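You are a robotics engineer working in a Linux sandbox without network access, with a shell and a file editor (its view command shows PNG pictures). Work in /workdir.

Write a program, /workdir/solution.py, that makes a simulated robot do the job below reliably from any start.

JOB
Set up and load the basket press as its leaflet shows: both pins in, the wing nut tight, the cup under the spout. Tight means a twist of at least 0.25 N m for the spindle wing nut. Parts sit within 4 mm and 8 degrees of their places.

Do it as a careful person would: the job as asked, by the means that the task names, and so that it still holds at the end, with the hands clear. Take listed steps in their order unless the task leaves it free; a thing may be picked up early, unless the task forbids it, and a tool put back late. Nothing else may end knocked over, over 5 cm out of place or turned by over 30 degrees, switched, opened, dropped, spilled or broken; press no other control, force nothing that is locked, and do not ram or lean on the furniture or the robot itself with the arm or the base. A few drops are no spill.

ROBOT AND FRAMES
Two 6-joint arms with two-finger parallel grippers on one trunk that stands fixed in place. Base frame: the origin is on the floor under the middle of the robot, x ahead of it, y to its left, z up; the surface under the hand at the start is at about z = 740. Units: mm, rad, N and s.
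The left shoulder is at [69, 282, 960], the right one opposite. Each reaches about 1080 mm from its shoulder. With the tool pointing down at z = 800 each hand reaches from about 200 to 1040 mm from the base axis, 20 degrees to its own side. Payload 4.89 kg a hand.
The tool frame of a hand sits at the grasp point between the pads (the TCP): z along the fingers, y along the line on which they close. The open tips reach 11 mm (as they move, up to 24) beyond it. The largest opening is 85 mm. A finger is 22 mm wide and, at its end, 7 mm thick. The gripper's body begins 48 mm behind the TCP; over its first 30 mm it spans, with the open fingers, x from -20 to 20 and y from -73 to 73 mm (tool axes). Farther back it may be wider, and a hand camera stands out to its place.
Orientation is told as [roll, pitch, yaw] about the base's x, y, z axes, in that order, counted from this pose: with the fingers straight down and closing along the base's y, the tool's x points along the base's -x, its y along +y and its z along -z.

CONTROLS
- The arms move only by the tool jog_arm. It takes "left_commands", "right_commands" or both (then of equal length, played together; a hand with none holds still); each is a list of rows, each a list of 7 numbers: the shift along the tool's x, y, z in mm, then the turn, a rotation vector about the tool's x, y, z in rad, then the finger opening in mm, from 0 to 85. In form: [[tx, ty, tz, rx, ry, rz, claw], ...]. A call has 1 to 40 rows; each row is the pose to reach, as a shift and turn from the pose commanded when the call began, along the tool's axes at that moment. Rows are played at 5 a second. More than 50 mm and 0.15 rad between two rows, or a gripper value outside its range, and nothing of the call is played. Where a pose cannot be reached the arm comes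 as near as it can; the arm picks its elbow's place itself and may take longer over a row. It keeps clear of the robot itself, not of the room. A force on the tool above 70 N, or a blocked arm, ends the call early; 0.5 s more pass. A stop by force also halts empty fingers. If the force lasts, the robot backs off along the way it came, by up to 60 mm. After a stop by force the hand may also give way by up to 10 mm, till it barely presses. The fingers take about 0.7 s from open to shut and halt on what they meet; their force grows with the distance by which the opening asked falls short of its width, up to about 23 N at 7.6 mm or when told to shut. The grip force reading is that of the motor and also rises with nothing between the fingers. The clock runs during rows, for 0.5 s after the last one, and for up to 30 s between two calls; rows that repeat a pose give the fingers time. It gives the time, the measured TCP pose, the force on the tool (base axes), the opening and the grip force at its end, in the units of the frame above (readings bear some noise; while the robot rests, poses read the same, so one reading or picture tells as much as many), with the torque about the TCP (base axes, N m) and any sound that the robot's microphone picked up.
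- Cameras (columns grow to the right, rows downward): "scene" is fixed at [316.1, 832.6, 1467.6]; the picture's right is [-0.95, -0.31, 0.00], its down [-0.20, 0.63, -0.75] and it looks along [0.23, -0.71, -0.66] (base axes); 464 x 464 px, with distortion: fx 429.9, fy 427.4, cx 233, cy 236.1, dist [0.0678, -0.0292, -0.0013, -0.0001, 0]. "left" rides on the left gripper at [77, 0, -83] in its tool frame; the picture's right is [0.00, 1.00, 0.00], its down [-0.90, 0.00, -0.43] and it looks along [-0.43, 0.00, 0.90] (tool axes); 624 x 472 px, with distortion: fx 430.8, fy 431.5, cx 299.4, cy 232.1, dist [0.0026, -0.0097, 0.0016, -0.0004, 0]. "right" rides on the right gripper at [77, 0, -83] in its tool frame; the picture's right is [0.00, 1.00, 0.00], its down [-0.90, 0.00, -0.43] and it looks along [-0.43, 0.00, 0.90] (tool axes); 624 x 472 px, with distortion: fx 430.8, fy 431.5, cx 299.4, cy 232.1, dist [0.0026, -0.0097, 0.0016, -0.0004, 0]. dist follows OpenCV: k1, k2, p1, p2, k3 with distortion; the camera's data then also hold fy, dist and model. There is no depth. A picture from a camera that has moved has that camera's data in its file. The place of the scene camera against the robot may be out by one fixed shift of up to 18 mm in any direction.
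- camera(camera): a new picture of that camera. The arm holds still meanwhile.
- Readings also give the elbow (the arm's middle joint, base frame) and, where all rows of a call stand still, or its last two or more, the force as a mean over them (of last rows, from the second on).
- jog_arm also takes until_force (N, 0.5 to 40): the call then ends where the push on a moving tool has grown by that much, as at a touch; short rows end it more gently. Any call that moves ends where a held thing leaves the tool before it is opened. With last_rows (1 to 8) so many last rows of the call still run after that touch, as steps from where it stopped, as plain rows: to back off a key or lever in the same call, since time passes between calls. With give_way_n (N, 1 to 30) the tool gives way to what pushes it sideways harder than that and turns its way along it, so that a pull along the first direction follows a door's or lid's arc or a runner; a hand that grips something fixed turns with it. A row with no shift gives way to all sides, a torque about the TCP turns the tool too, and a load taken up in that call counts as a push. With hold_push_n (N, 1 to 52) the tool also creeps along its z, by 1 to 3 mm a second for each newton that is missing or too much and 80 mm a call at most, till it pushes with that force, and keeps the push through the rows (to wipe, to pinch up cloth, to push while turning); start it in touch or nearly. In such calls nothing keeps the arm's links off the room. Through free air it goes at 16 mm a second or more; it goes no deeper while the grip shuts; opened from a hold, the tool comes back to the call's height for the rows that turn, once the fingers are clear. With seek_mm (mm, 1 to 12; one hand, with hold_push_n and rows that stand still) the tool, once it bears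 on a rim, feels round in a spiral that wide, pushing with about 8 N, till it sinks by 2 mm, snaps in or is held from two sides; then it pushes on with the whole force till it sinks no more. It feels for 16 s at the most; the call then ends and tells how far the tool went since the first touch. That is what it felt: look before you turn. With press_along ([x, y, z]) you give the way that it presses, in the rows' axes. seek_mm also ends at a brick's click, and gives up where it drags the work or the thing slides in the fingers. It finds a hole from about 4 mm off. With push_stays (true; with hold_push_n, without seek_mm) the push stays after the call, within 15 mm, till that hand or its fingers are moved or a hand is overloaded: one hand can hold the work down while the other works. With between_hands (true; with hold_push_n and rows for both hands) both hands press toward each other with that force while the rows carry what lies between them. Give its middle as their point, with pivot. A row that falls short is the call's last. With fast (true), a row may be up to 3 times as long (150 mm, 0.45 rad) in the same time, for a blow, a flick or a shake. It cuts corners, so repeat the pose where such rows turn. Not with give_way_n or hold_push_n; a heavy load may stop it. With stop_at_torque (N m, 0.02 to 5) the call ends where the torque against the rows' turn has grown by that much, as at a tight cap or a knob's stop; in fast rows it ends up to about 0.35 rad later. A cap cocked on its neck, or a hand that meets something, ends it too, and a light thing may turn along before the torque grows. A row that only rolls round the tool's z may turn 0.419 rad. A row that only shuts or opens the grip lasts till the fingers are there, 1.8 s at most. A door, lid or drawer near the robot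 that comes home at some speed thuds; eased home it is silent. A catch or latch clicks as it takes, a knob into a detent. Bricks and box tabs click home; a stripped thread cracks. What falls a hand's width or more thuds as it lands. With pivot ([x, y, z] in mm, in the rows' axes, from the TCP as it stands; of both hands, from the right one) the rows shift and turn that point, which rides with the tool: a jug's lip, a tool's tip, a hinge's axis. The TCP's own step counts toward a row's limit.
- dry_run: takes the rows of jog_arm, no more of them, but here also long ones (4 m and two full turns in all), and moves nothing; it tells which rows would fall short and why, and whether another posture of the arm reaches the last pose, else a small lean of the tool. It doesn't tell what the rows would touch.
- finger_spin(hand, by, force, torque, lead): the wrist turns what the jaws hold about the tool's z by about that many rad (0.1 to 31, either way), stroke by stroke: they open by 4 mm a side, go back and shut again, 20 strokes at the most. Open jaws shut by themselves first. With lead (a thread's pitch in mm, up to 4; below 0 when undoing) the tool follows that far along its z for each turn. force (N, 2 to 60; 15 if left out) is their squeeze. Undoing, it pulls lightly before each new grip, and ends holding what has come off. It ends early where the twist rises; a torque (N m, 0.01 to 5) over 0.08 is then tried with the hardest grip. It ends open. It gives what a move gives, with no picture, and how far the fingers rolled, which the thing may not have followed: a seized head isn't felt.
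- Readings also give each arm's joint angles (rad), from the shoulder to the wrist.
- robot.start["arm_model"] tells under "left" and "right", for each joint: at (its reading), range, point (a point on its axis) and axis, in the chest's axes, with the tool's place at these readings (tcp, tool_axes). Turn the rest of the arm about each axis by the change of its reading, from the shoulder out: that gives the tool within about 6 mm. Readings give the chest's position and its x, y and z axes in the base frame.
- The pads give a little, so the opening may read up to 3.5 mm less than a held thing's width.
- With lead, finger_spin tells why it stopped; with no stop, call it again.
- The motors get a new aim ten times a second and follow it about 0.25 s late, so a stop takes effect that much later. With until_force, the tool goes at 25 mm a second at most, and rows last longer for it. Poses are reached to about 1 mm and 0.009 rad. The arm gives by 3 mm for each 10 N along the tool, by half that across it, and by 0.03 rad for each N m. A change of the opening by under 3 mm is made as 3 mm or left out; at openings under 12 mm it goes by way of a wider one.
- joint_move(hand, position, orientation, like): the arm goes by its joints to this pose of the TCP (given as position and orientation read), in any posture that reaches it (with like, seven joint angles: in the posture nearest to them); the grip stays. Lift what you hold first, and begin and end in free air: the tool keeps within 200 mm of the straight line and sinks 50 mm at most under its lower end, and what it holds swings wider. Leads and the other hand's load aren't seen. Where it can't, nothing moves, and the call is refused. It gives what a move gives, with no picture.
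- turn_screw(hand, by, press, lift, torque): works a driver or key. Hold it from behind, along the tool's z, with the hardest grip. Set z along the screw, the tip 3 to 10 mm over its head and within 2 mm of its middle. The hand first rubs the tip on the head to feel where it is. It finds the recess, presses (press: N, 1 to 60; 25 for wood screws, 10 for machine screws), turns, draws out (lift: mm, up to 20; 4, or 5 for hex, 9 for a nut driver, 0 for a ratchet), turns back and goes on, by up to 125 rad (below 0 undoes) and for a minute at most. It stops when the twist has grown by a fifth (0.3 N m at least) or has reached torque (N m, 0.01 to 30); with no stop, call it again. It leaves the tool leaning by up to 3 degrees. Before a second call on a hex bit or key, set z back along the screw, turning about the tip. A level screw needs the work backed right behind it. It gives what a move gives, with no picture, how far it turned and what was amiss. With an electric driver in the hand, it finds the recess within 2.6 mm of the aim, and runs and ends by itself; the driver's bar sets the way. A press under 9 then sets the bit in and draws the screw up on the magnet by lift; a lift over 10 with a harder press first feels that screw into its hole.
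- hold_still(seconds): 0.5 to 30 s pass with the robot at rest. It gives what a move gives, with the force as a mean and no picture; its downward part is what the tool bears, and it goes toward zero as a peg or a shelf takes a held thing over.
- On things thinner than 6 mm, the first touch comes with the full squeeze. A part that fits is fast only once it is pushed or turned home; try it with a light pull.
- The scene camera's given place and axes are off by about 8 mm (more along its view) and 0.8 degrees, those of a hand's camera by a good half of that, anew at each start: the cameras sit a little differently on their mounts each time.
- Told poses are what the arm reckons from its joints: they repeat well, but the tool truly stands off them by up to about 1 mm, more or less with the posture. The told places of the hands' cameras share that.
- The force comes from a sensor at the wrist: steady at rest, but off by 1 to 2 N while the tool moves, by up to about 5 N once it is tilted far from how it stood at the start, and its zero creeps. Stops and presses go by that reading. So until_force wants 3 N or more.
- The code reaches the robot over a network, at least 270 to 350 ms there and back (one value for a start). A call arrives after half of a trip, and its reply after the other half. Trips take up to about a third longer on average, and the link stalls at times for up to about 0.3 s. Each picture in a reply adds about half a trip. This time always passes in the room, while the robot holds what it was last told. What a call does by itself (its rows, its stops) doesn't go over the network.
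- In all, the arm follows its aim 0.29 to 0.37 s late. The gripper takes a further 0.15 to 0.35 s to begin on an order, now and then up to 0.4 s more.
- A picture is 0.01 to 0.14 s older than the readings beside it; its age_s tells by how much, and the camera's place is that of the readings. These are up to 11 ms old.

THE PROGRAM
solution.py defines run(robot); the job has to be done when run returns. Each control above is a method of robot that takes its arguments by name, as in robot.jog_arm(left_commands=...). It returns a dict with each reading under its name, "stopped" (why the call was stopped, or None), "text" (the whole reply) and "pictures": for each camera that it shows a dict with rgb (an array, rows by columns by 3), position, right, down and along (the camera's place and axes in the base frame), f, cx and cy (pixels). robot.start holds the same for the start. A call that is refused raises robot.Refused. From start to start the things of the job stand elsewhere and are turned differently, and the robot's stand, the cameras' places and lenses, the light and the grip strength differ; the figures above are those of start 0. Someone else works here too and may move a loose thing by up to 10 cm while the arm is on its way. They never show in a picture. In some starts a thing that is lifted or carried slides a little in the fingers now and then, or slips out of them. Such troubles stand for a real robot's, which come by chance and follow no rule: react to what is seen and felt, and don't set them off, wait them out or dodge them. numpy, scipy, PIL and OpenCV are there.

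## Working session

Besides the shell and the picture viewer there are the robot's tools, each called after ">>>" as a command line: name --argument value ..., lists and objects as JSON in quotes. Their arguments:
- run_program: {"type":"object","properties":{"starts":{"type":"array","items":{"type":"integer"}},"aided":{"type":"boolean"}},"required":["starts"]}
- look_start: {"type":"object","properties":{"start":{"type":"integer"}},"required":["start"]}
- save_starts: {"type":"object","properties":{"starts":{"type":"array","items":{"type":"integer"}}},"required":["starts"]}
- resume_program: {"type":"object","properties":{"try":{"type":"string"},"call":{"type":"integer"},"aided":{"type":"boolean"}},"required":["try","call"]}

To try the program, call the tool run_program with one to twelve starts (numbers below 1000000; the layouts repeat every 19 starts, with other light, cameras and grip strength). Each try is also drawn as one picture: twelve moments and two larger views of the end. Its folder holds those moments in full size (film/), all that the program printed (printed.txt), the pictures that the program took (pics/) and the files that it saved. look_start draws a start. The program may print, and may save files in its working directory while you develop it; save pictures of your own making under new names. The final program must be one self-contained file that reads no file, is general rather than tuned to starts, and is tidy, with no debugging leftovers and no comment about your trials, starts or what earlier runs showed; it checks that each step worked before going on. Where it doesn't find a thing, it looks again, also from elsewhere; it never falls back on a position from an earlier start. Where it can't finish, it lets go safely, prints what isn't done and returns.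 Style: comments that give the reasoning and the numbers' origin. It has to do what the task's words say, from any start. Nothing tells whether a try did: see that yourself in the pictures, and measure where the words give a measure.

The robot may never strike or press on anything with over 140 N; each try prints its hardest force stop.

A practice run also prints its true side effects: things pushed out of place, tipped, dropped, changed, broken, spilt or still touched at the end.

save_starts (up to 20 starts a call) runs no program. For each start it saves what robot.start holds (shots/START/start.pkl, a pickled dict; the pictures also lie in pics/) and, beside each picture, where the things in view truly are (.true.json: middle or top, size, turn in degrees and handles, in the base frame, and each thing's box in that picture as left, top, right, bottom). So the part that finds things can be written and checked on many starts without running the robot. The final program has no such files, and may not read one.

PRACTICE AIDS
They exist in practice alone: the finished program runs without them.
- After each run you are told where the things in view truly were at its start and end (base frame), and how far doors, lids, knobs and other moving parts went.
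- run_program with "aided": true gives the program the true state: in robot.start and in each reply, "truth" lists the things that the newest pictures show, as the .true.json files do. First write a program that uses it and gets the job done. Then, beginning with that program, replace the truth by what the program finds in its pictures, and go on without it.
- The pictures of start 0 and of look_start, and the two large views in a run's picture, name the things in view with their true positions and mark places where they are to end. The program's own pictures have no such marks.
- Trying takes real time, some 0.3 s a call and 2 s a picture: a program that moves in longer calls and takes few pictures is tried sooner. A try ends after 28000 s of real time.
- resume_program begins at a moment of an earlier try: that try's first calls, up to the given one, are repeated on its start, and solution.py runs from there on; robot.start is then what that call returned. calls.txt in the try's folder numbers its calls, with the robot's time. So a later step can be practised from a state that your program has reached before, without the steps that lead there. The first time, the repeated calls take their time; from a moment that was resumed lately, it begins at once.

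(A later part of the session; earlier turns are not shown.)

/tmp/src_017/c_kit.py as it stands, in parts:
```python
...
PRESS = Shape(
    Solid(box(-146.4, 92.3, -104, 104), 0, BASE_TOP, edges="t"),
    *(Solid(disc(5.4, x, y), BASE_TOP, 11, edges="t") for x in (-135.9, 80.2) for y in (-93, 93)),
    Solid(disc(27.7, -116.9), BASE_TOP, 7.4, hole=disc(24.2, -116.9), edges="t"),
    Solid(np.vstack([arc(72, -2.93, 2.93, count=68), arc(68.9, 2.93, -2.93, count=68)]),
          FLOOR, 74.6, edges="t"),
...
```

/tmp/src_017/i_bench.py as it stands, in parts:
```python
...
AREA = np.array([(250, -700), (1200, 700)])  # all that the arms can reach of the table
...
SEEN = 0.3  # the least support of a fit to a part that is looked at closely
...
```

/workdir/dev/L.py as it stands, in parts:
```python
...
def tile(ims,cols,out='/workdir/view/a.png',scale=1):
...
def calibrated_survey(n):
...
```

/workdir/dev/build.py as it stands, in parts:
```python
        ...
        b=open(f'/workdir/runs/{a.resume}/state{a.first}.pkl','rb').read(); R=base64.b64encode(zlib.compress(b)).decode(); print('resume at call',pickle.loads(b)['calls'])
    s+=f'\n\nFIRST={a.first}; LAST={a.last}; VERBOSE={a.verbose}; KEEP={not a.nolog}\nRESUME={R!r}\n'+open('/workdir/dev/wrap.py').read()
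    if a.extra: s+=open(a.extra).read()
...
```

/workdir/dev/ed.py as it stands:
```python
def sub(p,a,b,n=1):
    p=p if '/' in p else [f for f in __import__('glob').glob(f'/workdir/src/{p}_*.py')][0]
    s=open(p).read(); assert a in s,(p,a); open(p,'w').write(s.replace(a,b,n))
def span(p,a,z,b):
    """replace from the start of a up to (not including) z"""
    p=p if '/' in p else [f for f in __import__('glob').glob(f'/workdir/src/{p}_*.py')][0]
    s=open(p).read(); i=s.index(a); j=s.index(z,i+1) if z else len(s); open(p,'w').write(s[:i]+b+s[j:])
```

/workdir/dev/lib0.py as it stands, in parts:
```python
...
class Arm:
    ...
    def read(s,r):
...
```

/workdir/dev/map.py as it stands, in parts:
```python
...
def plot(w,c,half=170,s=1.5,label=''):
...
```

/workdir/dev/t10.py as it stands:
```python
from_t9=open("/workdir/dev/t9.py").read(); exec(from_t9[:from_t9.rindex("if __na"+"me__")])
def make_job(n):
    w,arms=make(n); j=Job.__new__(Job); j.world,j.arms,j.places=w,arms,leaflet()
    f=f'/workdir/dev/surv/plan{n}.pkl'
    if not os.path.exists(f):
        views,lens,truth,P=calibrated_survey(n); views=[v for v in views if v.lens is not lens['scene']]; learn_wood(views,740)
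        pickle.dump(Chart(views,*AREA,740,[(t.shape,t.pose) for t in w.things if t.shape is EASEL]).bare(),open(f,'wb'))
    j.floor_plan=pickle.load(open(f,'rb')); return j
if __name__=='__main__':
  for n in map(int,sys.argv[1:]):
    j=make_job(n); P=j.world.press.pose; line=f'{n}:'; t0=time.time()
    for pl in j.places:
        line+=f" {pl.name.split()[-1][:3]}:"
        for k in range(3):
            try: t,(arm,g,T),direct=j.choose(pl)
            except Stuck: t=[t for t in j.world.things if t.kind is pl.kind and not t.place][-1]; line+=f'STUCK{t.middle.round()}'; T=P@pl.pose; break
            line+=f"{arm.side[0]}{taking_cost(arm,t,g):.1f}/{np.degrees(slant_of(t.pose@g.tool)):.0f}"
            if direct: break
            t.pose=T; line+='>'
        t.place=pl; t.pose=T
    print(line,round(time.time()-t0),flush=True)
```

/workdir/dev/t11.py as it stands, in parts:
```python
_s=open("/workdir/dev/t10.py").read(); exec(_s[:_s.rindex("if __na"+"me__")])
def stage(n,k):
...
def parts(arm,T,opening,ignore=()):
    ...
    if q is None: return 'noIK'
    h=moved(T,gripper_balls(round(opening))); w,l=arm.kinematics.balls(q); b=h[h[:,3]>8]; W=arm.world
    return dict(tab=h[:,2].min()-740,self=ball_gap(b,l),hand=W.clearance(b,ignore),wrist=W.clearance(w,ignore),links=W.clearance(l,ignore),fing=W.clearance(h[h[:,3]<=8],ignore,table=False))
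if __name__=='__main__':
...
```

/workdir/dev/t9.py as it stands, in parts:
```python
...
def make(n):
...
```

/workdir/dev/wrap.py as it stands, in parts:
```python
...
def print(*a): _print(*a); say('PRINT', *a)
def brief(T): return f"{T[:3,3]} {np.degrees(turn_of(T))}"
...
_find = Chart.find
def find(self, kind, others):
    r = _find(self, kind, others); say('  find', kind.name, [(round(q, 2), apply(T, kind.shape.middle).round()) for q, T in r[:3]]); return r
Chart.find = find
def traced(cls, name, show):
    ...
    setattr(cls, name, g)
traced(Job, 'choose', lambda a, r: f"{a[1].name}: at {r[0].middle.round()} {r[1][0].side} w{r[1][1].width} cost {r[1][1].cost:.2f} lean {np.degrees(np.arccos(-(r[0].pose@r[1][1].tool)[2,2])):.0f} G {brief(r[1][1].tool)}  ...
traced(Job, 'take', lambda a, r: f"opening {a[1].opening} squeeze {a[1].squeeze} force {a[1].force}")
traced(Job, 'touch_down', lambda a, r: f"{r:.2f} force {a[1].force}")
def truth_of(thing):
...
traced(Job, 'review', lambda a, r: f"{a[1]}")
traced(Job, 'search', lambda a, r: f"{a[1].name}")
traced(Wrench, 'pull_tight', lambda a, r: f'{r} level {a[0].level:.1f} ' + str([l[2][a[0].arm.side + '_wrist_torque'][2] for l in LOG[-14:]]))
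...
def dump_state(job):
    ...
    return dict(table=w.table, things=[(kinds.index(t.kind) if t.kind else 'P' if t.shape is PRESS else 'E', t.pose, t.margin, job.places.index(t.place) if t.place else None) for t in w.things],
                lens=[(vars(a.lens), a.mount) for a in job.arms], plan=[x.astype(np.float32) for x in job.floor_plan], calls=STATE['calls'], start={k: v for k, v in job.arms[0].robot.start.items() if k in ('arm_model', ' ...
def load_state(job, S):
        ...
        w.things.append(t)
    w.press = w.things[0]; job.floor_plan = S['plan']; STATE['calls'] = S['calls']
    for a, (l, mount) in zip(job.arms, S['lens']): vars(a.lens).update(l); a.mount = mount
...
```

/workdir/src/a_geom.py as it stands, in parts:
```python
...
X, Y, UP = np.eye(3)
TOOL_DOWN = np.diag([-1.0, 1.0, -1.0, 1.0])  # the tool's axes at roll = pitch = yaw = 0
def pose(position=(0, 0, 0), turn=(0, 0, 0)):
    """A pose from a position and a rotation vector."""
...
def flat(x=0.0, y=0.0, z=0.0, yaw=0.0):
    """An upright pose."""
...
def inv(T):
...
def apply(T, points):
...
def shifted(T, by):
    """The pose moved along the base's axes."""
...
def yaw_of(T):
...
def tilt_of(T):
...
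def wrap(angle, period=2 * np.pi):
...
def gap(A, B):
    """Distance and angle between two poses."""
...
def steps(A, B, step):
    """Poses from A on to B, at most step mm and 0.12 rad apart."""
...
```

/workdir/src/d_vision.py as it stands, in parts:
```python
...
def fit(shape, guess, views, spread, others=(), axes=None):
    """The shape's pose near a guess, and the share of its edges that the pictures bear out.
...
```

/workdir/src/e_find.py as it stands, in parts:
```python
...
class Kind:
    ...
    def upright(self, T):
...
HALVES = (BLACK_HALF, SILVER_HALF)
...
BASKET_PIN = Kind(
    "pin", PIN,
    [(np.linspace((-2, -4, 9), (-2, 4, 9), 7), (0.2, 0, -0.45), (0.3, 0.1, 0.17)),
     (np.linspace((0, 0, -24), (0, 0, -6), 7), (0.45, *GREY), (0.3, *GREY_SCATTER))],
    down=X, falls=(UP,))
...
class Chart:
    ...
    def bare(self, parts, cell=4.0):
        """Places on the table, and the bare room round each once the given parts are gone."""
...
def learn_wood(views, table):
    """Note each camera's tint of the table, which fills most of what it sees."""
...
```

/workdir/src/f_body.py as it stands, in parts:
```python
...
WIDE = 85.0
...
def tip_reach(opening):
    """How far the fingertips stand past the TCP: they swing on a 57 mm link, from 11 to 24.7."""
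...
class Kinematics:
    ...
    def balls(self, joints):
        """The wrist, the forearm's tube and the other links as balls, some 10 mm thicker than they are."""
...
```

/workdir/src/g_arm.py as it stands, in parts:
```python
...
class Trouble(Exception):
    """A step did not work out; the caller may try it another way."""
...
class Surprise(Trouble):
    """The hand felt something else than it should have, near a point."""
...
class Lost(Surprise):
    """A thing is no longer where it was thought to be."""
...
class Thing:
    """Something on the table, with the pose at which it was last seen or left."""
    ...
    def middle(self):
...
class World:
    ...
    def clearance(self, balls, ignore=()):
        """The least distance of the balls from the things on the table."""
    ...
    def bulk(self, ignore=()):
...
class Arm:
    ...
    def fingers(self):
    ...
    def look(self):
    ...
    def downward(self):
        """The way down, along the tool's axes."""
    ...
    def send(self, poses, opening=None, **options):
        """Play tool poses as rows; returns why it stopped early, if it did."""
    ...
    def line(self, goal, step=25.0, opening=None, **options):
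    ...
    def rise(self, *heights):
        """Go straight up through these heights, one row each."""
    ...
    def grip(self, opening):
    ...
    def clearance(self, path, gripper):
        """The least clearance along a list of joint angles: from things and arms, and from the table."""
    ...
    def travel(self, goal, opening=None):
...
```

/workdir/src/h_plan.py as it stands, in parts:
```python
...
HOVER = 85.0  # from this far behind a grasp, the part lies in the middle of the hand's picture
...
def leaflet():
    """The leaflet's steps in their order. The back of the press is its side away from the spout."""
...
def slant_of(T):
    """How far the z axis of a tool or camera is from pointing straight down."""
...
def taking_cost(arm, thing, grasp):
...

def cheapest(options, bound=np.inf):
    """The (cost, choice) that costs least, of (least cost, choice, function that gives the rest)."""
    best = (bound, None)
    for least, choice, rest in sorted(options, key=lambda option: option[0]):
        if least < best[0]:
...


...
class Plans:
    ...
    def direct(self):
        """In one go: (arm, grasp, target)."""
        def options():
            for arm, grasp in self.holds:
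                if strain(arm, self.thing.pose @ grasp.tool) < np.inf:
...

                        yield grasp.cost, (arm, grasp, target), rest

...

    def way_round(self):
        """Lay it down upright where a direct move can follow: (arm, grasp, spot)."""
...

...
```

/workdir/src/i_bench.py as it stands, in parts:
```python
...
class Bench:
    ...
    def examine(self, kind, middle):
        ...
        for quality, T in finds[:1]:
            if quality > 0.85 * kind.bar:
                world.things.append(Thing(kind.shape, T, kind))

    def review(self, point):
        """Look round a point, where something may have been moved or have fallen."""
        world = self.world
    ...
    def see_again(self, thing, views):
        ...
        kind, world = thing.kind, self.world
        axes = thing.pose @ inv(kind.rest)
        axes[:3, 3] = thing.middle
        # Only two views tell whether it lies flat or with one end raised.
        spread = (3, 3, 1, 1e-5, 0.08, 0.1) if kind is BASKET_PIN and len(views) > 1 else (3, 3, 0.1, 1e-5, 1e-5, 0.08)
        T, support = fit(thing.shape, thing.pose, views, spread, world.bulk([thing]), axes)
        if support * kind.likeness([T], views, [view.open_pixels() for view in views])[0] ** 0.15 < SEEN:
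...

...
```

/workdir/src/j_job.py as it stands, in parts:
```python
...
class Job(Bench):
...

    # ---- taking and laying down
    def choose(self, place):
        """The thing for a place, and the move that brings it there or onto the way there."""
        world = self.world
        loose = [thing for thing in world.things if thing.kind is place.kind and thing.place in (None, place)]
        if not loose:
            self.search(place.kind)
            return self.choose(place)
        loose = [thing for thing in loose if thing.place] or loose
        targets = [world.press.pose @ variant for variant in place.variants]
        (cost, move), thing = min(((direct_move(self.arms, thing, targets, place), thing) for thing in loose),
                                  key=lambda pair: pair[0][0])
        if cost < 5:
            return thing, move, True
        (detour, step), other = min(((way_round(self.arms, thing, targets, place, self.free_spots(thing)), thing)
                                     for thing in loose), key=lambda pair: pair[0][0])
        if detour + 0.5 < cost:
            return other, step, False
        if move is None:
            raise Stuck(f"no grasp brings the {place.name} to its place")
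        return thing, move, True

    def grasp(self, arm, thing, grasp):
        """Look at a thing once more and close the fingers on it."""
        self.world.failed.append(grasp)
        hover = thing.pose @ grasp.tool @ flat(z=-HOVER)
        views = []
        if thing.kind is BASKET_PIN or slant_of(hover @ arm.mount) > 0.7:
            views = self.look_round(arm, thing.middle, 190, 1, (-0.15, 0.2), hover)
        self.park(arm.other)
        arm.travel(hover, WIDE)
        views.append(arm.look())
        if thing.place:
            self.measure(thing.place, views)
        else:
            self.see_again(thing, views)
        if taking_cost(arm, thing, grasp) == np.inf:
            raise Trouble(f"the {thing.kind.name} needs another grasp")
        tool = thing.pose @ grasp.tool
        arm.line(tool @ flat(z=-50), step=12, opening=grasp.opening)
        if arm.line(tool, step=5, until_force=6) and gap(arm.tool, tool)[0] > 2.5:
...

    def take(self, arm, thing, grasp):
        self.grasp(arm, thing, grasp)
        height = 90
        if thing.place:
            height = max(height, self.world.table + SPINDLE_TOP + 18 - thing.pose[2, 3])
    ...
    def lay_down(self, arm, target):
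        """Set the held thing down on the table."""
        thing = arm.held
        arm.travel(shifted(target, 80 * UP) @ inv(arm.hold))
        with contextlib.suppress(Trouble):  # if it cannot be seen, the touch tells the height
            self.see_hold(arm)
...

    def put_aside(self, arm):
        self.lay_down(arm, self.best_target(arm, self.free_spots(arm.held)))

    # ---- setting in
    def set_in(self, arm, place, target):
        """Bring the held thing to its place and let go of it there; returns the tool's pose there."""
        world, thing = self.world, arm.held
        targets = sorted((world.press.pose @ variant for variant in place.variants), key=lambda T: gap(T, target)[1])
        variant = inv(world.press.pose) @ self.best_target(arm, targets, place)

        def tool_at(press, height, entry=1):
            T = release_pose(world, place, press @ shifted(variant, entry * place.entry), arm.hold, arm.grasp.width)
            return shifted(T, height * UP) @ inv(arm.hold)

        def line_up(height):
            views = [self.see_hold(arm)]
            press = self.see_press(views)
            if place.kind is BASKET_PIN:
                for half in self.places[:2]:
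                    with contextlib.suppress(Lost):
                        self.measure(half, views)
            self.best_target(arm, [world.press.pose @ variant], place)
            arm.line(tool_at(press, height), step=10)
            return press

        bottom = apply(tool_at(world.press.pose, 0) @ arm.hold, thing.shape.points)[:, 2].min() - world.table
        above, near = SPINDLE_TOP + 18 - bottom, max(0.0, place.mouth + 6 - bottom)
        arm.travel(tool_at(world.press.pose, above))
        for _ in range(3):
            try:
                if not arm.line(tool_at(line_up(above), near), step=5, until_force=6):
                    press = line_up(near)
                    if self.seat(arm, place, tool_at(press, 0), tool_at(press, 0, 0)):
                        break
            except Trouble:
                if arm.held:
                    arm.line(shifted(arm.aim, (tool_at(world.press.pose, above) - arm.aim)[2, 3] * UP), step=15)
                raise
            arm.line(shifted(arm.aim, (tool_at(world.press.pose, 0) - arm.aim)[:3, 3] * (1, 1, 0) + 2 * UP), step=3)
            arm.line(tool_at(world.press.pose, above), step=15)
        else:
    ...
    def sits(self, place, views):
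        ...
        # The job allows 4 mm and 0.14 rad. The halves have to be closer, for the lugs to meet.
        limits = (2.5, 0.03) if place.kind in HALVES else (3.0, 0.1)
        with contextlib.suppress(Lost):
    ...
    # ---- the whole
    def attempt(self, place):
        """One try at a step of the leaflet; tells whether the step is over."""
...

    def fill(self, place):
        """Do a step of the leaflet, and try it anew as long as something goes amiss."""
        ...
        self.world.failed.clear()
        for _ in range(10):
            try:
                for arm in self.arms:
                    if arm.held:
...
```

```bash
cd /workdir; cat > /tmp/ed4.py <<'EOF'
exec(open('/workdir/dev/ed.py').read())
span('j','    # ---- taking and laying down','    def take(self','''    # ---- taking and laying down
    def choose(self, place):
        """The move that brings a thing to a place or nearer to it: (method, thing, details)."""
        loose = [thing for thing in self.world.things if thing.kind is place.kind and thing.place in (None, place)]
        if not loose:
            self.search(place.kind)
            return self.choose(place)
        plans = [Plans(self.arms, thing, place, self.free_spots(thing, thing.kind.rest))
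                 for thing in [thing for thing in loose if thing.place] or loose]
        least, move = np.inf, None
        for way, method, bound in ((Plans.direct, self.bring, 5), (Plans.way_round, self.move_over, np.inf),
                                   (Plans.hand_over, self.pass_over, np.inf), (Plans.drag, self.drag, np.inf)):
            for plan in plans:
                cost, details = way(plan)
                if cost < least:
                    least, move = cost, (method, plan.thing, details)
            if least < bound:
                return move
        raise Surprise(plans[0].thing.middle, f"no grasp was found for the {place.kind.name}")

    def approach(self, arm, thing, tool):
        """Hover behind a tool pose, and see where the thing truly lies."""
        hover, views = tool @ flat(z=-HOVER), []
        if thing.kind is BASKET_PIN or slant_of(hover @ arm.mount) > 0.7 or not thing.kind.upright(thing.pose):
            views = self.look_round(arm, thing.middle, 190, 1, (-0.15, 0.2), hover)
        self.park(arm.other)
        arm.travel(hover, WIDE)
        views.append(arm.look())
        if thing.place:
            self.measure(thing.place, views)
        else:
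            self.see_again(thing, views)

    def close_on(self, arm, thing, grasp):
        """From behind a grasp, go in and close the fingers."""
        tool = thing.pose @ grasp.tool
        arm.line(tool @ flat(z=-50), step=12, opening=grasp.opening)
        if arm.line(tool, step=5, until_force=6) and gap(arm.tool, tool)[0] > 2.5:
            arm.line(tool @ flat(z=-HOVER))
            raise Surprise(thing.middle, f"the fingers met something on the way to the {thing.kind.name}")
        arm.grip(0)
        if not grasp.width - 5 < arm.opening < grasp.width + 4:
            arm.grip(grasp.opening)
            arm.line(tool @ flat(z=-HOVER))
            raise Surprise(thing.middle, f"the {thing.kind.name} is not between the pads")
        arm.held, arm.hold, arm.grasp = thing, inv(arm.tool) @ thing.pose, grasp

''')
sub('j','''        self.grasp(arm, thing, grasp)
        height = 90
''','''        """Look at a thing once more, grasp it and lift it."""
        self.world.failed.append(grasp)
        self.approach(arm, thing, thing.pose @ grasp.tool)
        if taking_cost(arm, thing, grasp) == np.inf:
            raise Trouble(f"the {thing.kind.name} needs another grasp")
        self.close_on(arm, thing, grasp)
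        self.world.failed.pop()
        height = 90
''')
sub('j','''        thing = arm.held
        arm.travel(shifted(target, 80 * UP)''','''        thing = arm.held
        self.park(arm.other)
        arm.travel(shifted(target, 80 * UP)''')
span('j','    def put_aside','    # ---- setting in','''    def put_aside(self, arm):
        """Stand the held thing on bare table, or else lay it down there as the hand has it."""
        thing = arm.held
        try:
            target = self.best_target(arm, self.free_spots(thing, thing.kind.rest))
        except Trouble:
            rest = TOOL_DOWN @ arm.hold
            lowest = min(apply(rest, thing.shape.corners)[:, 2].min(), -tip_reach(arm.opening) - 2)
            self.lay_down(arm, self.best_target(arm, self.free_spots(thing, shifted(rest, -lowest * UP))))
            raise Lost(thing, f"the {thing.kind.name} could not be stood upright") from None
        self.lay_down(arm, target)

    # ---- moves that make a thing easier to take
    def move_over(self, thing, arm, grasp, spot):
        self.take(arm, thing, grasp)
        self.lay_down(arm, self.best_target(arm, [spot] + self.free_spots(thing, thing.kind.rest)))

    def pass_over(self, thing, giver, first, second, meeting):
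        """Take a fallen thing, and pass it to the other hand, which stands it on the table."""
        taker = giver.other
        self.take(giver, thing, first)
        giver.travel(meeting @ inv(giver.hold))
        with contextlib.suppress(Trouble):  # the second camera gives another chance
            self.see_hold(giver)
        taker.travel(thing.pose @ second.tool @ flat(z=-HOVER), WIDE)
        T, support = fit(thing.shape, thing.pose, [giver.look(), taker.look()], (2, 2, 2, 0.05, 0.05, 0.05))
        if support < SEEN:
            raise Trouble(f"the {thing.kind.name} is not seen between the hands")
        giver.hold, thing.pose = inv(giver.tool) @ T, T
        self.close_on(taker, thing, second)
        giver.held = None
        giver.grip(first.opening)
        giver.line(giver.aim @ flat(z=-60), step=10)
        self.put_aside(taker)

    def drag(self, thing, arm, touch, shift):
        """Slide a thing over the table; 6 N on the rubber tips hold better than its underside does."""
        self.approach(arm, thing, thing.pose @ touch)
        tool = thing.pose @ touch
        arm.grip(0)
        arm.line(shifted(tool, 20 * UP), step=12)
        if arm.line(shifted(tool, -5 * UP), step=4, until_force=4):
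            arm.send(steps(arm.aim, shifted(arm.aim, shift), 5), hold_push_n=6, press_along=arm.downward())
            thing.pose = shifted(thing.pose, (arm.tool - tool)[:3, 3] * (1, 1, 0))
        arm.rise(5, 15, 30, 50)
        self.review(thing.middle)

''')
span('j','    def attempt(self','    def fill(','''    def aim_beside_twin(self, place):
        """Aim a bag or board 1 mm clear of the spindle, and 2.5 mm clear of its twin as that lies."""
        outward, turn = 1.0, 0.0
        for twin in self.places:
            if twin.kind is place.kind and twin.thing and twin is not place:
                off = inv(self.world.press.pose @ twin.pose) @ twin.thing.pose
                # Right in their places the two leave 1.4 mm between them, and 3.4 mm to the wall.
                outward, turn = np.clip(1.1 - off[0, 3], outward, 3.0), np.clip(yaw_of(off), -0.06, 0.06)
        place.variants = [place.pose @ flat(yaw=turn) @ flat(x=outward)]

    def attempt(self, place):
        """One try at a step of the leaflet; tells whether the step is over."""
        if place.drop:
            self.aim_beside_twin(place)
        if not (place.thread and place.thing):
            method, thing, details = self.choose(place)
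            tool = method(thing, *details)
            if method != self.bring:
                return False
        views = self.tighten(place) if place.thread else (
            self.visit(details[0], tool @ flat(z=-HOVER - 20)) or self.look_at(place.thing.middle, 230, 1))
        place.done = self.sits(place, views)
        return place.done or place.drop or place.thread > 0

''')
EOF
python /tmp/ed4.py; grep -n "def set_in" -A3 src/j_job.py
```

```text
251:    def set_in(self, arm, place, target):
252-        """Bring the held thing to its place and let go of it there; returns the tool's pose there."""
253-        world, thing = self.world, arm.held
254-        targets = sorted((world.press.pose @ variant for variant in place.variants), key=lambda T: gap(T, target)[1])
```

```bash
cd /workdir; cat > /tmp/ed5.py <<'EOF'
exec(open('/workdir/dev/ed.py').read())
span('j','    def attempt(self','    def fill(','''    def bring(self, thing, arm, grasp, target, place):
        self.take(arm, thing, grasp)
        tool = self.set_in(arm, place, target)
        if not place.thread:
            views = self.visit(arm, tool @ flat(z=-HOVER - 20)) or self.look_at(thing.middle, 230, 1)
            place.done = self.sits(place, views)

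    def attempt(self, place):
        """One try at a step of the leaflet; tells whether the step is over."""
        if place.drop:
            self.aim_beside_twin(place)
        if not (place.thread and place.thing):
            method, thing, details = self.choose(place)
            method(thing, *details)
        if place.thread and place.thing:
            place.done = self.sits(place, self.tighten(place))
        return place.done or place.thing and (place.drop or place.thread)

''')
sub('j','for _ in range(10):\n            try:\n                for arm','for _ in range(14):\n            try:\n                for arm')
sub('j','limits = (2.5, 0.03) if place.kind in HALVES else (3.0, 0.1)','limits = (2.5, 0.03) if place.kind in HALVES else (4.0, 0.12) if place.drop else (3.0, 0.1)')
sub('h','"""In one go: (arm, grasp, target)."""','"""In one go: (arm, grasp, target, place)."""')
sub('h','yield grasp.cost, (arm, grasp, target), rest','yield grasp.cost, (arm, grasp, target, self.place), rest')
sub('i','''            if quality > 0.85 * kind.bar:
                world.things.append(Thing(kind.shape, T, kind))
''','''            if quality > 0.85 * kind.bar:
                if not kind.upright(T):  # a fallen part rests only roughly as was assumed
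                    T = fit(kind.shape, T, views, (2, 2, 3, 0.15, 0.15, 0.08), world.bulk())[0]
                world.things.append(Thing(kind.shape, T, kind))
''')
sub('i','''        axes = thing.pose @ inv(kind.rest)
        axes[:3, 3] = thing.middle
        # Only two views tell whether it lies flat or with one end raised.
        spread = (3, 3, 1, 1e-5, 0.08, 0.1) if kind is BASKET_PIN and len(views) > 1 else (3, 3, 0.1, 1e-5, 1e-5, 0.08)
''','''        axes, spread = flat(*thing.middle, yaw_of(thing.pose @ inv(kind.rest))), (3, 3, 0.1, 1e-5, 1e-5, 0.08)
        # Only two views tell how a fallen part leans, and whether a pin lies with one end raised.
        if len(views) > 1 and not kind.upright(thing.pose):
            spread = (3, 3, 1, 0.06, 0.06, 0.1)
        elif len(views) > 1 and kind is BASKET_PIN:
            spread = (3, 3, 1, 1e-5, 0.08, 0.1)
''')
w='/workdir/dev/wrap.py'
sub(w,'''def find(self, kind, others):
    r = _find(self, kind, others);''','''def find(self, kind, *a):
    r = _find(self, kind, *a);''')
sub(w,"[(round(q, 2), apply(T, kind.shape.middle).round()) for q, T in r[:3]]","[(round(q, 2), apply(T, kind.shape.middle).round(), round(np.degrees(tilt_of(T)))) for q, T in r[:3]]")
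span(w,"traced(Job, 'choose'","traced(Job, 'take'",'''traced(Job, 'choose', lambda a, r: f"{a[1].name}: {r[0].__name__} at {r[1].middle.round()} {r[2][0].side} " + (f"w{r[2][1].width} cost {r[2][1].cost:.2f} lean {np.degrees(slant_of(r[1].pose@r[2][1].tool)):.0f} G {brief(r[2][1].tool)}" if isinstance(r[2][1], Grasp) else f"{r[2][2]}"))
''')
sub(w,'job.floor_plan]','w.floor_plan]'); sub(w,"job.floor_plan = S","w.floor_plan = S")
sub(w,"traced(Job, 'search'","traced(Job, 'examine', lambda a, r: f'{a[1].name} {a[2]} missing {a[0].missing(a[1])} last {brief(a[0].world.things[-1].pose)} ' + (truth_of(a[0].world.things[-1]) if a[0].world.things[-1].kind else ''))\ntraced(Job, 'search'")
open('/workdir/dev/t10.py','w').write('''from_t9=open("/workdir/dev/t9.py").read(); exec(from_t9[:from_t9.rindex("if __na"+"me__")])
def make_job(n):
    w,arms=make(n); j=Job.__new__(Job); j.world,j.arms,j.places=w,arms,leaflet()
    f=f'/workdir/dev/surv/floor{n}.pkl'
    if not os.path.exists(f):
        views,lens,truth,P=calibrated_survey(n); views=[v for v in views if v.lens is not lens['scene']]; learn_wood(views,740)
        pickle.dump(j.chart(views,*AREA).bare([t for t in w.things if t.kind]),open(f,'wb'))
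    w.floor_plan=pickle.load(open(f,'rb')); return j
if __name__=='__main__':
  for n in map(int,sys.argv[1:]):
    j=make_job(n); P=j.world.press.pose; line=f'{n}:'; t0=time.time()
    for pl in j.places:
        line+=f" {pl.name.split()[-1][:3]}:"
        if pl.drop: j.aim_beside_twin(pl)
        for k in range(4):
            t1=time.time()
            try: m,t,d=j.choose(pl)
            except Trouble: t=[t for t in j.world.things if t.kind is pl.kind and not t.place][-1]; line+=f'STUCK{t.middle.round()}'; T=P@pl.pose; break
            if time.time()-t1>10: line+=f'[{time.time()-t1:.0f}s]'
            if m==j.drag: line+=f'{d[0].side[0]}drag{d[2].round()}>'; t.pose=shifted(t.pose,d[2]); continue
            arm,g,T=d[:3]
            line+=f"{arm.side[0]}{taking_cost(arm,t,g):.1f}/{np.degrees(slant_of(t.pose@g.tool)):.0f}"
            if m==j.bring: break
            t.pose=T; line+='>'
        t.place=pl; t.pose=T; pl.thing=t
    print(line,round(time.time()-t0),flush=True)
''')
sub('/workdir/dev/t11.py',"w,l=arm.kinematics.balls(q);","w,tb,l=arm.kinematics.balls(q);")
sub('/workdir/dev/t11.py',"ignore,table=False))","ignore),tube=W.clearance(tb,ignore))")
EOF
python /tmp/ed5.py; (OMP_NUM_THREADS=1 python dev/t10.py 0 1 2 3 4 5 6 7 8 > /tmp/o1.txt 2>&1 &) ; OMP_NUM_THREADS=1 timeout 560 python dev/t10.py 9 10 11 12 13 14 15 16 17 18 > /tmp/o2.txt 2>&1; cat /tmp/o1.txt /tmp/o2.txt
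```

```text
0: hal:l0.2/36 hal:l0.2/36 pin:r0.3/10 pin:l0.2/0>l0.3/10 bag:l0.0/12 bag:l0.0/12 boa:l0.2/12 boa:r0.2/12 blo:l0.2/12 blo:l0.2/12 pla:[19s]l1.1/0 nut:l0.4/0 cup:l0.2/12 44
1: hal:l0.2/36 hal:l0.2/36 pin:r2.0/10 pin:r0.6/17>l0.8/10 bag:r0.0/12 bag:l0.0/12 boa:l0.2/12 boa:l0.2/12 blo:r0.2/12 blo:l0.2/12 pla:[19s]l1.1/12 nut:r0.4/0 cup:r0.2/12 46
2: hal:l0.2/36 hal:r0.2/36 pin:l0.6/27 pin:l0.2/0>r0.8/34 bag:r0.0/12 bag:r0.1/0 boa:rdrag[-35. -20.   0.]>r0.5/12 boa:STUCK[1047.   39.  747.] blo:l0.2/12 blo:l0.6/12 pla:l2.1/36 nut:l0.4/12 cup:STUCK[ 755. -425.  761.] 40
3: hal:l0.2/36 hal:l0.2/36 pin:r0.4/20 pin:l1.1/34 bag:l0.0/12 bag:l0.0/12 boa:l0.2/12 boa:l0.2/12 blo:l0.2/12 blo:l0.2/12 pla:[20s]l1.1/0 nut:r0.4/12 cup:l0.2/12 39
4: hal:l0.2/36 hal:l0.2/36 pin:r0.4/20 pin:l0.3/10 bag:l0.0/12 bag:l0.0/12 boa:l0.2/12 boa:l0.2/12 blo:l0.2/12 blo:l0.3/12 pla:[27s]l1.1/0 nut:r0.4/0 cup:l0.2/12 47
5: hal:l0.2/36 hal:l0.2/36 pin:r0.6/27 pin:STUCK[ 925. -478.  747.] bag:r0.0/24 bag:l0.0/12 boa:r0.2/12 boa:r0.2/12 blo:r0.2/12 blo:r0.2/0 pla:r1.3/24 nut:r0.4/12 cup:r0.2/12 18
6: hal:l0.2/36 hal:l0.2/36 pin:r0.2/10 pin:l3.2/24>l0.4/10 bag:l0.0/12 bag:l0.0/12 boa:l0.2/12 boa:r0.2/12 blo:l0.2/12 blo:l0.3/12 pla:[11s]r1.1/0 nut:l0.4/0 cup:l0.2/12 36
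7: hal:l0.2/36 hal:r0.2/36 pin:r0.4/20 pin:l0.3/10 bag:l0.0/12 bag:l0.0/12 boa:l0.2/12 boa:l0.2/12 blo:r0.2/12 blo:l0.3/12 pla:[17s]l1.1/0 nut:r0.4/0 cup:r0.2/12 39
8: hal:l0.2/36 hal:r0.2/36 pin:[13s]l0.2/0>r0.8/20 pin:r0.2/0>l0.5/10 bag:l0.0/12 bag:l0.0/12 boa:l0.2/12 boa:l0.2/12 blo:l0.2/12 blo:r0.2/12 pla:[37s]l1.1/0 nut:l0.4/0 cup:l0.2/12 74
9: hal:l0.2/36 hal:l0.2/36 pin:r0.4/20 pin:l1.7/10 bag:l0.0/12 bag:l0.0/12 boa:l0.2/12 boa:l0.2/12 blo:l0.2/12 blo:l0.2/12 pla:[12s]r1.1/0 nut:l0.4/0 cup:l0.2/12 30
10: hal:l0.2/36 hal:l0.2/36 pin:r0.5/20 pin:r0.2/10>l0.6/20 bag:r0.0/12 bag:l0.0/12 boa:l0.2/12 boa:l0.2/12 blo:l0.2/12 blo:r3.1/12 pla:[16s]l1.1/12 nut:r0.4/0 cup:l0.2/12 42
11: hal:l0.2/36 hal:l0.2/36 pin:r0.4/20 pin:l0.2/0 bag:l0.0/12 bag:l0.0/12 boa:r0.2/12 boa:l0.2/12 blo:r0.2/12 blo:r1.0/12 pla:r1.1/0 nut:l0.6/12 cup:l0.2/12 28
12: hal:l0.2/36 hal:l0.2/24 pin:[11s]l0.3/10>r0.7/20 pin:l0.4/0>l0.4/10 bag:l0.0/12 bag:l0.0/12 boa:l0.2/12 boa:r0.2/12 blo:l0.2/12 blo:l0.2/12 pla:[12s]r1.1/12 nut:r1.3/12 cup:l0.2/12 46
13: hal:l0.2/36 hal:l0.2/36 pin:r0.6/27 pin:r0.2/0>l0.6/20 bag:l0.0/12 bag:r0.0/12 boa:l0.2/12 boa:l0.5/12 blo:l0.2/12 blo:l0.2/12 pla:r1.1/0 nut:l0.4/0 cup:l0.2/12 32
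14: hal:l0.2/36 hal:r0.2/36 pin:r0.6/27 pin:r0.6/24>l0.5/20 bag:l0.0/12 bag:l0.0/12 boa:l0.2/12 boa:l0.2/12 blo:l0.2/12 blo:r0.3/12 pla:[16s]l1.1/0 nut:r0.4/12 cup:l0.2/12 40
15: hal:l0.2/36 hal:l0.2/36 pin:r0.4/20 pin:l0.2/0>l0.3/10 bag:l0.0/12 bag:l0.0/12 boa:l0.2/12 boa:r0.3/48 blo:l0.2/12 blo:l0.2/12 pla:[17s]l1.1/0 nut:r0.4/0 cup:l0.2/12 44
16: hal:l0.2/36 hal:l0.2/36 pin:r0.4/20 pin:l0.8/20 bag:l0.0/12 bag:l0.0/12 boa:l0.2/12 boa:l0.2/12 blo:r0.2/12 blo:l0.2/12 pla:[21s]l1.1/0 nut:r0.4/0 cup:l0.2/12 41
17: hal:l0.2/36 hal:l0.2/36 pin:[12s]l0.3/0>r0.7/20 pin:l3.2/24>l0.4/10 bag:l0.0/12 bag:r0.0/12 boa:l0.2/12 boa:l0.2/12 blo:l0.2/12 blo:r0.2/12 pla:[13s]r1.1/0 nut:l0.4/0 cup:l0.2/12 55
18: hal:l0.2/36 hal:l0.2/36 pin:r0.4/12>r0.6/20 pin:r1.3/17>l0.8/10 bag:l0.0/12 bag:l0.0/12 boa:r0.2/12 boa:r0.2/12 blo:l0.2/12 blo:l0.3/12 pla:r1.2/24 nut:r0.4/0 cup:l0.2/12 42
```

```bash
cd /workdir; cat > /tmp/ed6.py <<'EOF'
exec(open('/workdir/dev/ed.py').read())
span('h','''        def options():
            for arm, grasp in self.holds:''','    def way_round','''        thing, place, best = self.thing, self.place, (np.inf, None)
        for arm, grasp in sorted(self.holds, key=lambda hold: hold[1].cost):
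            if grasp.cost < best[0]:
                cost = grasp.cost + taking_cost(arm, thing, grasp)
                best = cheapest(((cost, (arm, grasp, T, place), functools.partial(giving_cost, arm, thing, grasp, T, place))
                                 for T in self.targets), best)
        return best

''')
sub('h','''def cheapest(options, bound=np.inf):
    """The (cost, choice) that costs least, of (least cost, choice, function that gives the rest)."""
    best = (bound, None)
''','''def cheapest(options, best=(np.inf, None)):
    """The (cost, choice) that costs least, of (least cost, choice, function that gives the rest)."""
''')
EOF
python /tmp/ed6.py; cat dev/map.py | head -30; OMP_NUM_THREADS=1 python dev/t10.py 8 & OMP_NUM_THREADS=1 python dev/t11.py; wait
```

```text
_s=open("/workdir/dev/t10.py").read(); exec(_s[:_s.rindex("if __na"+"me__")])
def plot(w,c,half=170,s=1.5,label=''):
    im=np.full((int(2*half*s),int(2*half*s),3),255,np.uint8)
    f=lambda p:np.rint(np.c_[(c[1]+half-p[:,1])*s,(c[0]+half-p[:,0])*s]).astype(int)
    for t in w.things:
        P=apply(t.pose,t.shape.points); h=np.clip((P[:,2]-740)/140,0,1)
        for p,k in zip(f(P),h): cv2.circle(im,tuple(p.tolist()),1,(int(255*(1-k)),0,int(255*k)),-1)
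    cv2.putText(im,label,(5,15),0,0.5,(0,100,0),1); cv2.rectangle(im,(0,0),im.shape[1::-1],0); return im
if __name__=='__main__':
    ims=[]
    for n,c in ((1,(751,-79)),(2,(1000,-70)),(2,(755,-425)),(5,(925,-478)),(6,(680,-109)),(12,(944,-166)),(14,(548,-293)),(17,(741,-26)),(18,(685,-320))):
        w,arms=make(n); ims.append(plot(w,c,label=f'{n} {c}'))
    tile(ims,3)
1 pin 962 feasible 42 [(np.float64(1.5), 5.8, 16.8, 'right', 17), (np.float64(1.6), 5.8, 16.8, 'right', 0), (np.float64(1.7), 5.8, 16.8, 'right', 0)] 3
17 pin 962 feasible 60 [(np.float64(4.2), 14, 20.4, 'left', 24), (np.float64(4.2), 14, 20.4, 'right', 24), (np.float64(4.5), 14, 20.4, 'left', 24)] 3
6 pin 962 feasible 36 [(np.float64(4.0), 49.5, 60.5, 'left', 24), (np.float64(4.1), 49.5, 60.5, 'left', 24), (np.float64(4.3), 49.5, 60.5, 'left', 24)] 3
14 pin 962 feasible 152 [(np.float64(1.3), 5.8, 16.8, 'right', 24), (np.float64(1.3), 5.8, 16.8, 'left', 24), (np.float64(1.3), 5.8, 16.8, 'right', 36)] 3
18 pin 962 feasible 60 [(np.float64(0.8), 14, 25.0, 'right', 12), (np.float64(0.9), 14, 25.0, 'right', 12), (np.float64(1.0), 14, 25.0, 'right', 12)] 2
5 pin 962 feasible 0 [(np.float64(inf), 14, 25.0, 'left', 11), (np.float64(inf), 14, 25.0, 'right', 11), (np.float64(inf), 14, 25.0, 'left', 11)] 1
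    (np.float64(0.4068946838378906), 184, 'right') 14 12 {'tab': np.float64(3.430182617177252), 'self': np.float64(65.36061173845147), 'hand': np.float64(24.34689712524414), 'wrist': np.float64(35.5098876953125), 'links': np.float64(30.0), 'fing': np.float64(5.5), 'tube': np.float64(-11.982763290405273)} [np.float64(30.3), 40.0, 40.0]
    (np.float64(0.4068946838378906), 185, 'right') 14 12 {'tab': np.float64(3.430182617177252), 'self': np.float64(65.36061173845147), 'hand': np.float64(24.34689712524414), 'wrist': np.float64(35.5098876953125), 'links': np.float64(30.0), 'fing': np.float64(5.5), 'tube': np.float64(-11.982763290405273)} [np.float64(30.3), 40.0, 40.0]
    (np.float64(0.4068946838378906), 220, 'right') 14 12 {'tab': np.float64(3.1697849644107237), 'self': np.float64(65.36061173845147), 'hand': np.float64(26.089893341064453), 'wrist': np.float64(35.5098876953125), 'links': np.float64(30.0), 'fing': np.float64(3.0), 'tube': np.float64(-11.982763290405273)} [np.float64(30.3), 40.0, 40.0]
12 wing nut 612 feasible 59 [(np.float64(1.2), 28.4, 39.4, 'right', 12), (np.float64(1.3), 28.4, 39.4, 'right', 12), (np.float64(1.3), 28.4, 39.4, 'right', 12)] 1
2 half-moon board 720 feasible 0 [(np.float64(inf), 50, 61.0, 'left', 0), (np.float64(inf), 50, 61.0, 'right', 0), (np.float64(inf), 50, 61.0, 'left', 0)] 0
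    (-inf, 0, 'left') 50 0 noIK [-inf, -inf, -inf]
    (-inf, 1, 'left') 50 0 noIK [-inf, -inf, -inf]
    (-inf, 2, 'left') 50 12 noIK [-inf, -inf, -inf]
2 half-moon board 720 feasible 0 [(np.float64(inf), 50, 61.0, 'left', 0), (np.float64(inf), 50, 61.0, 'right', 0), (np.float64(inf), 50, 61.0, 'left', 0)] 0
    (np.float64(-2.403008473229008), 150, 'right') 50 24 {'tab': np.float64(5.161120637533372), 'self': np.float64(46.33882661266526), 'hand': np.float64(24.458799670724012), 'wrist': np.float64(21.34568000954593), 'links': np.float64(-2.403008473229008), 'fing': np.float64(1.0059584215872752), 'tube': np.float64(22.9490914731783)} [np.float64(36.2), np.float64(36.1), np.float64(36.7)]
    (np.float64(-2.403008473229008), 151, 'right') 50 24 {'tab': np.float64(5.161120637533372), 'self': np.float64(46.33882661266526), 'hand': np.float64(10.364292150888033), 'wrist': np.float64(21.34568000954593), 'links': np.float64(-2.403008473229008), 'fing': np.float64(1.0059584215872752), 'tube': np.float64(22.9490914731783)} [np.float64(29.4), np.float64(27.2), np.float64(36.7)]
    (np.float64(-2.403008473229008), 186, 'right') 50 24 {'tab': np.float64(4.101264989390302), 'self': np.float64(46.33882661266526), 'hand': np.float64(23.159931045972797), 'wrist': np.float64(21.34568000954593), 'links': np.float64(-2.403008473229008), 'fing': np.float64(-0.9505288629420647), 'tube': np.float64(22.9490914731783)} [np.float64(36.2), np.float64(36.1), np.float64(36.7)]
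8: hal:l0.2/36 hal:r0.2/36 pin:[13s]l0.2/0>r0.8/20 pin:r0.2/0>l0.5/10 bag:l0.0/12 bag:l0.0/12 boa:l0.2/12 boa:l0.2/12 blo:l0.2/12 blo:r0.2/12 pla:l1.1/0 nut:l0.4/0 cup:l0.2/12 35
```

```bash
cd /workdir; cat > /tmp/v.py <<'EOF'
_s=open("/workdir/dev/map.py").read(); exec(_s[:_s.rindex("if __na"+"me__")])
ims=[]
for n in (2,5):
    w,arms=make(n); im=plot(w,(680,0),620,0.62,f'{n}')
    ims.append(im)
    print(n,[(t.kind.name if t.kind else 'P' if t.shape is PRESS else 'E',t.middle.round()) for t in w.things])
a=[cv2.resize(cv2.imread(f'/workdir/shots/{n}/pics/000_scene.png'),(768,768)) for n in (2,5)]
tile(ims+a,2)
EOF
python /tmp/v.py
```

```text
2 [('P', array([792., -59., 838.])), ('black-hooped half', array([ 709., -287.,  776.])), ('silver-hooped half', array([ 808., -275.,  776.])), ('pin', array([908., 146., 747.])), ('mash bag', array([ 886., -267.,  766.])), ('half-moon board', array([ 979., -188.,  747.])), ('press block', array([730.,  85., 753.])), ('pin', array([798., 295., 747.])), ('mash bag', array([ 965., -405.,  766.])), ('half-moon board', array([1047.,   39.,  747.])), ('press block', array([780., 185., 753.])), ('thrust plate', array([1030.,  178.,  751.])), ('cup', array([ 755., -425.,  761.])), ('wing nut', array([597., 312., 751.])), ('E', array([539., -58., 872.])), ('pin block', array([685., 255., 751.])), ('E', array([829., 560., 872.]))]
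5 [('P', array([807., -40., 838.])), ('black-hooped half', array([902., 182., 776.])), ('silver-hooped half', array([804., 161., 776.])), ('pin', array([ 925., -478.,  747.])), ('mash bag', array([662., 130., 766.])), ('half-moon board', array([638., -33., 747.])), ('press block', array([ 753., -264.,  753.])), ('pin', array([ 851., -191.,  747.])), ('mash bag', array([719., 272., 766.])), ('half-moon board', array([ 625., -339.,  747.])), ('press block', array([ 641., -194.,  753.])), ('thrust plate', array([ 826., -375.,  751.])), ('cup', array([642., 270., 761.])), ('wing nut', array([ 814., -258.,  751.])), ('E', array([1060.,  -81.,  872.])), ('pin block', array([ 915., -355.,  751.])), ('E', array([ 771., -660.,  872.]))]
```

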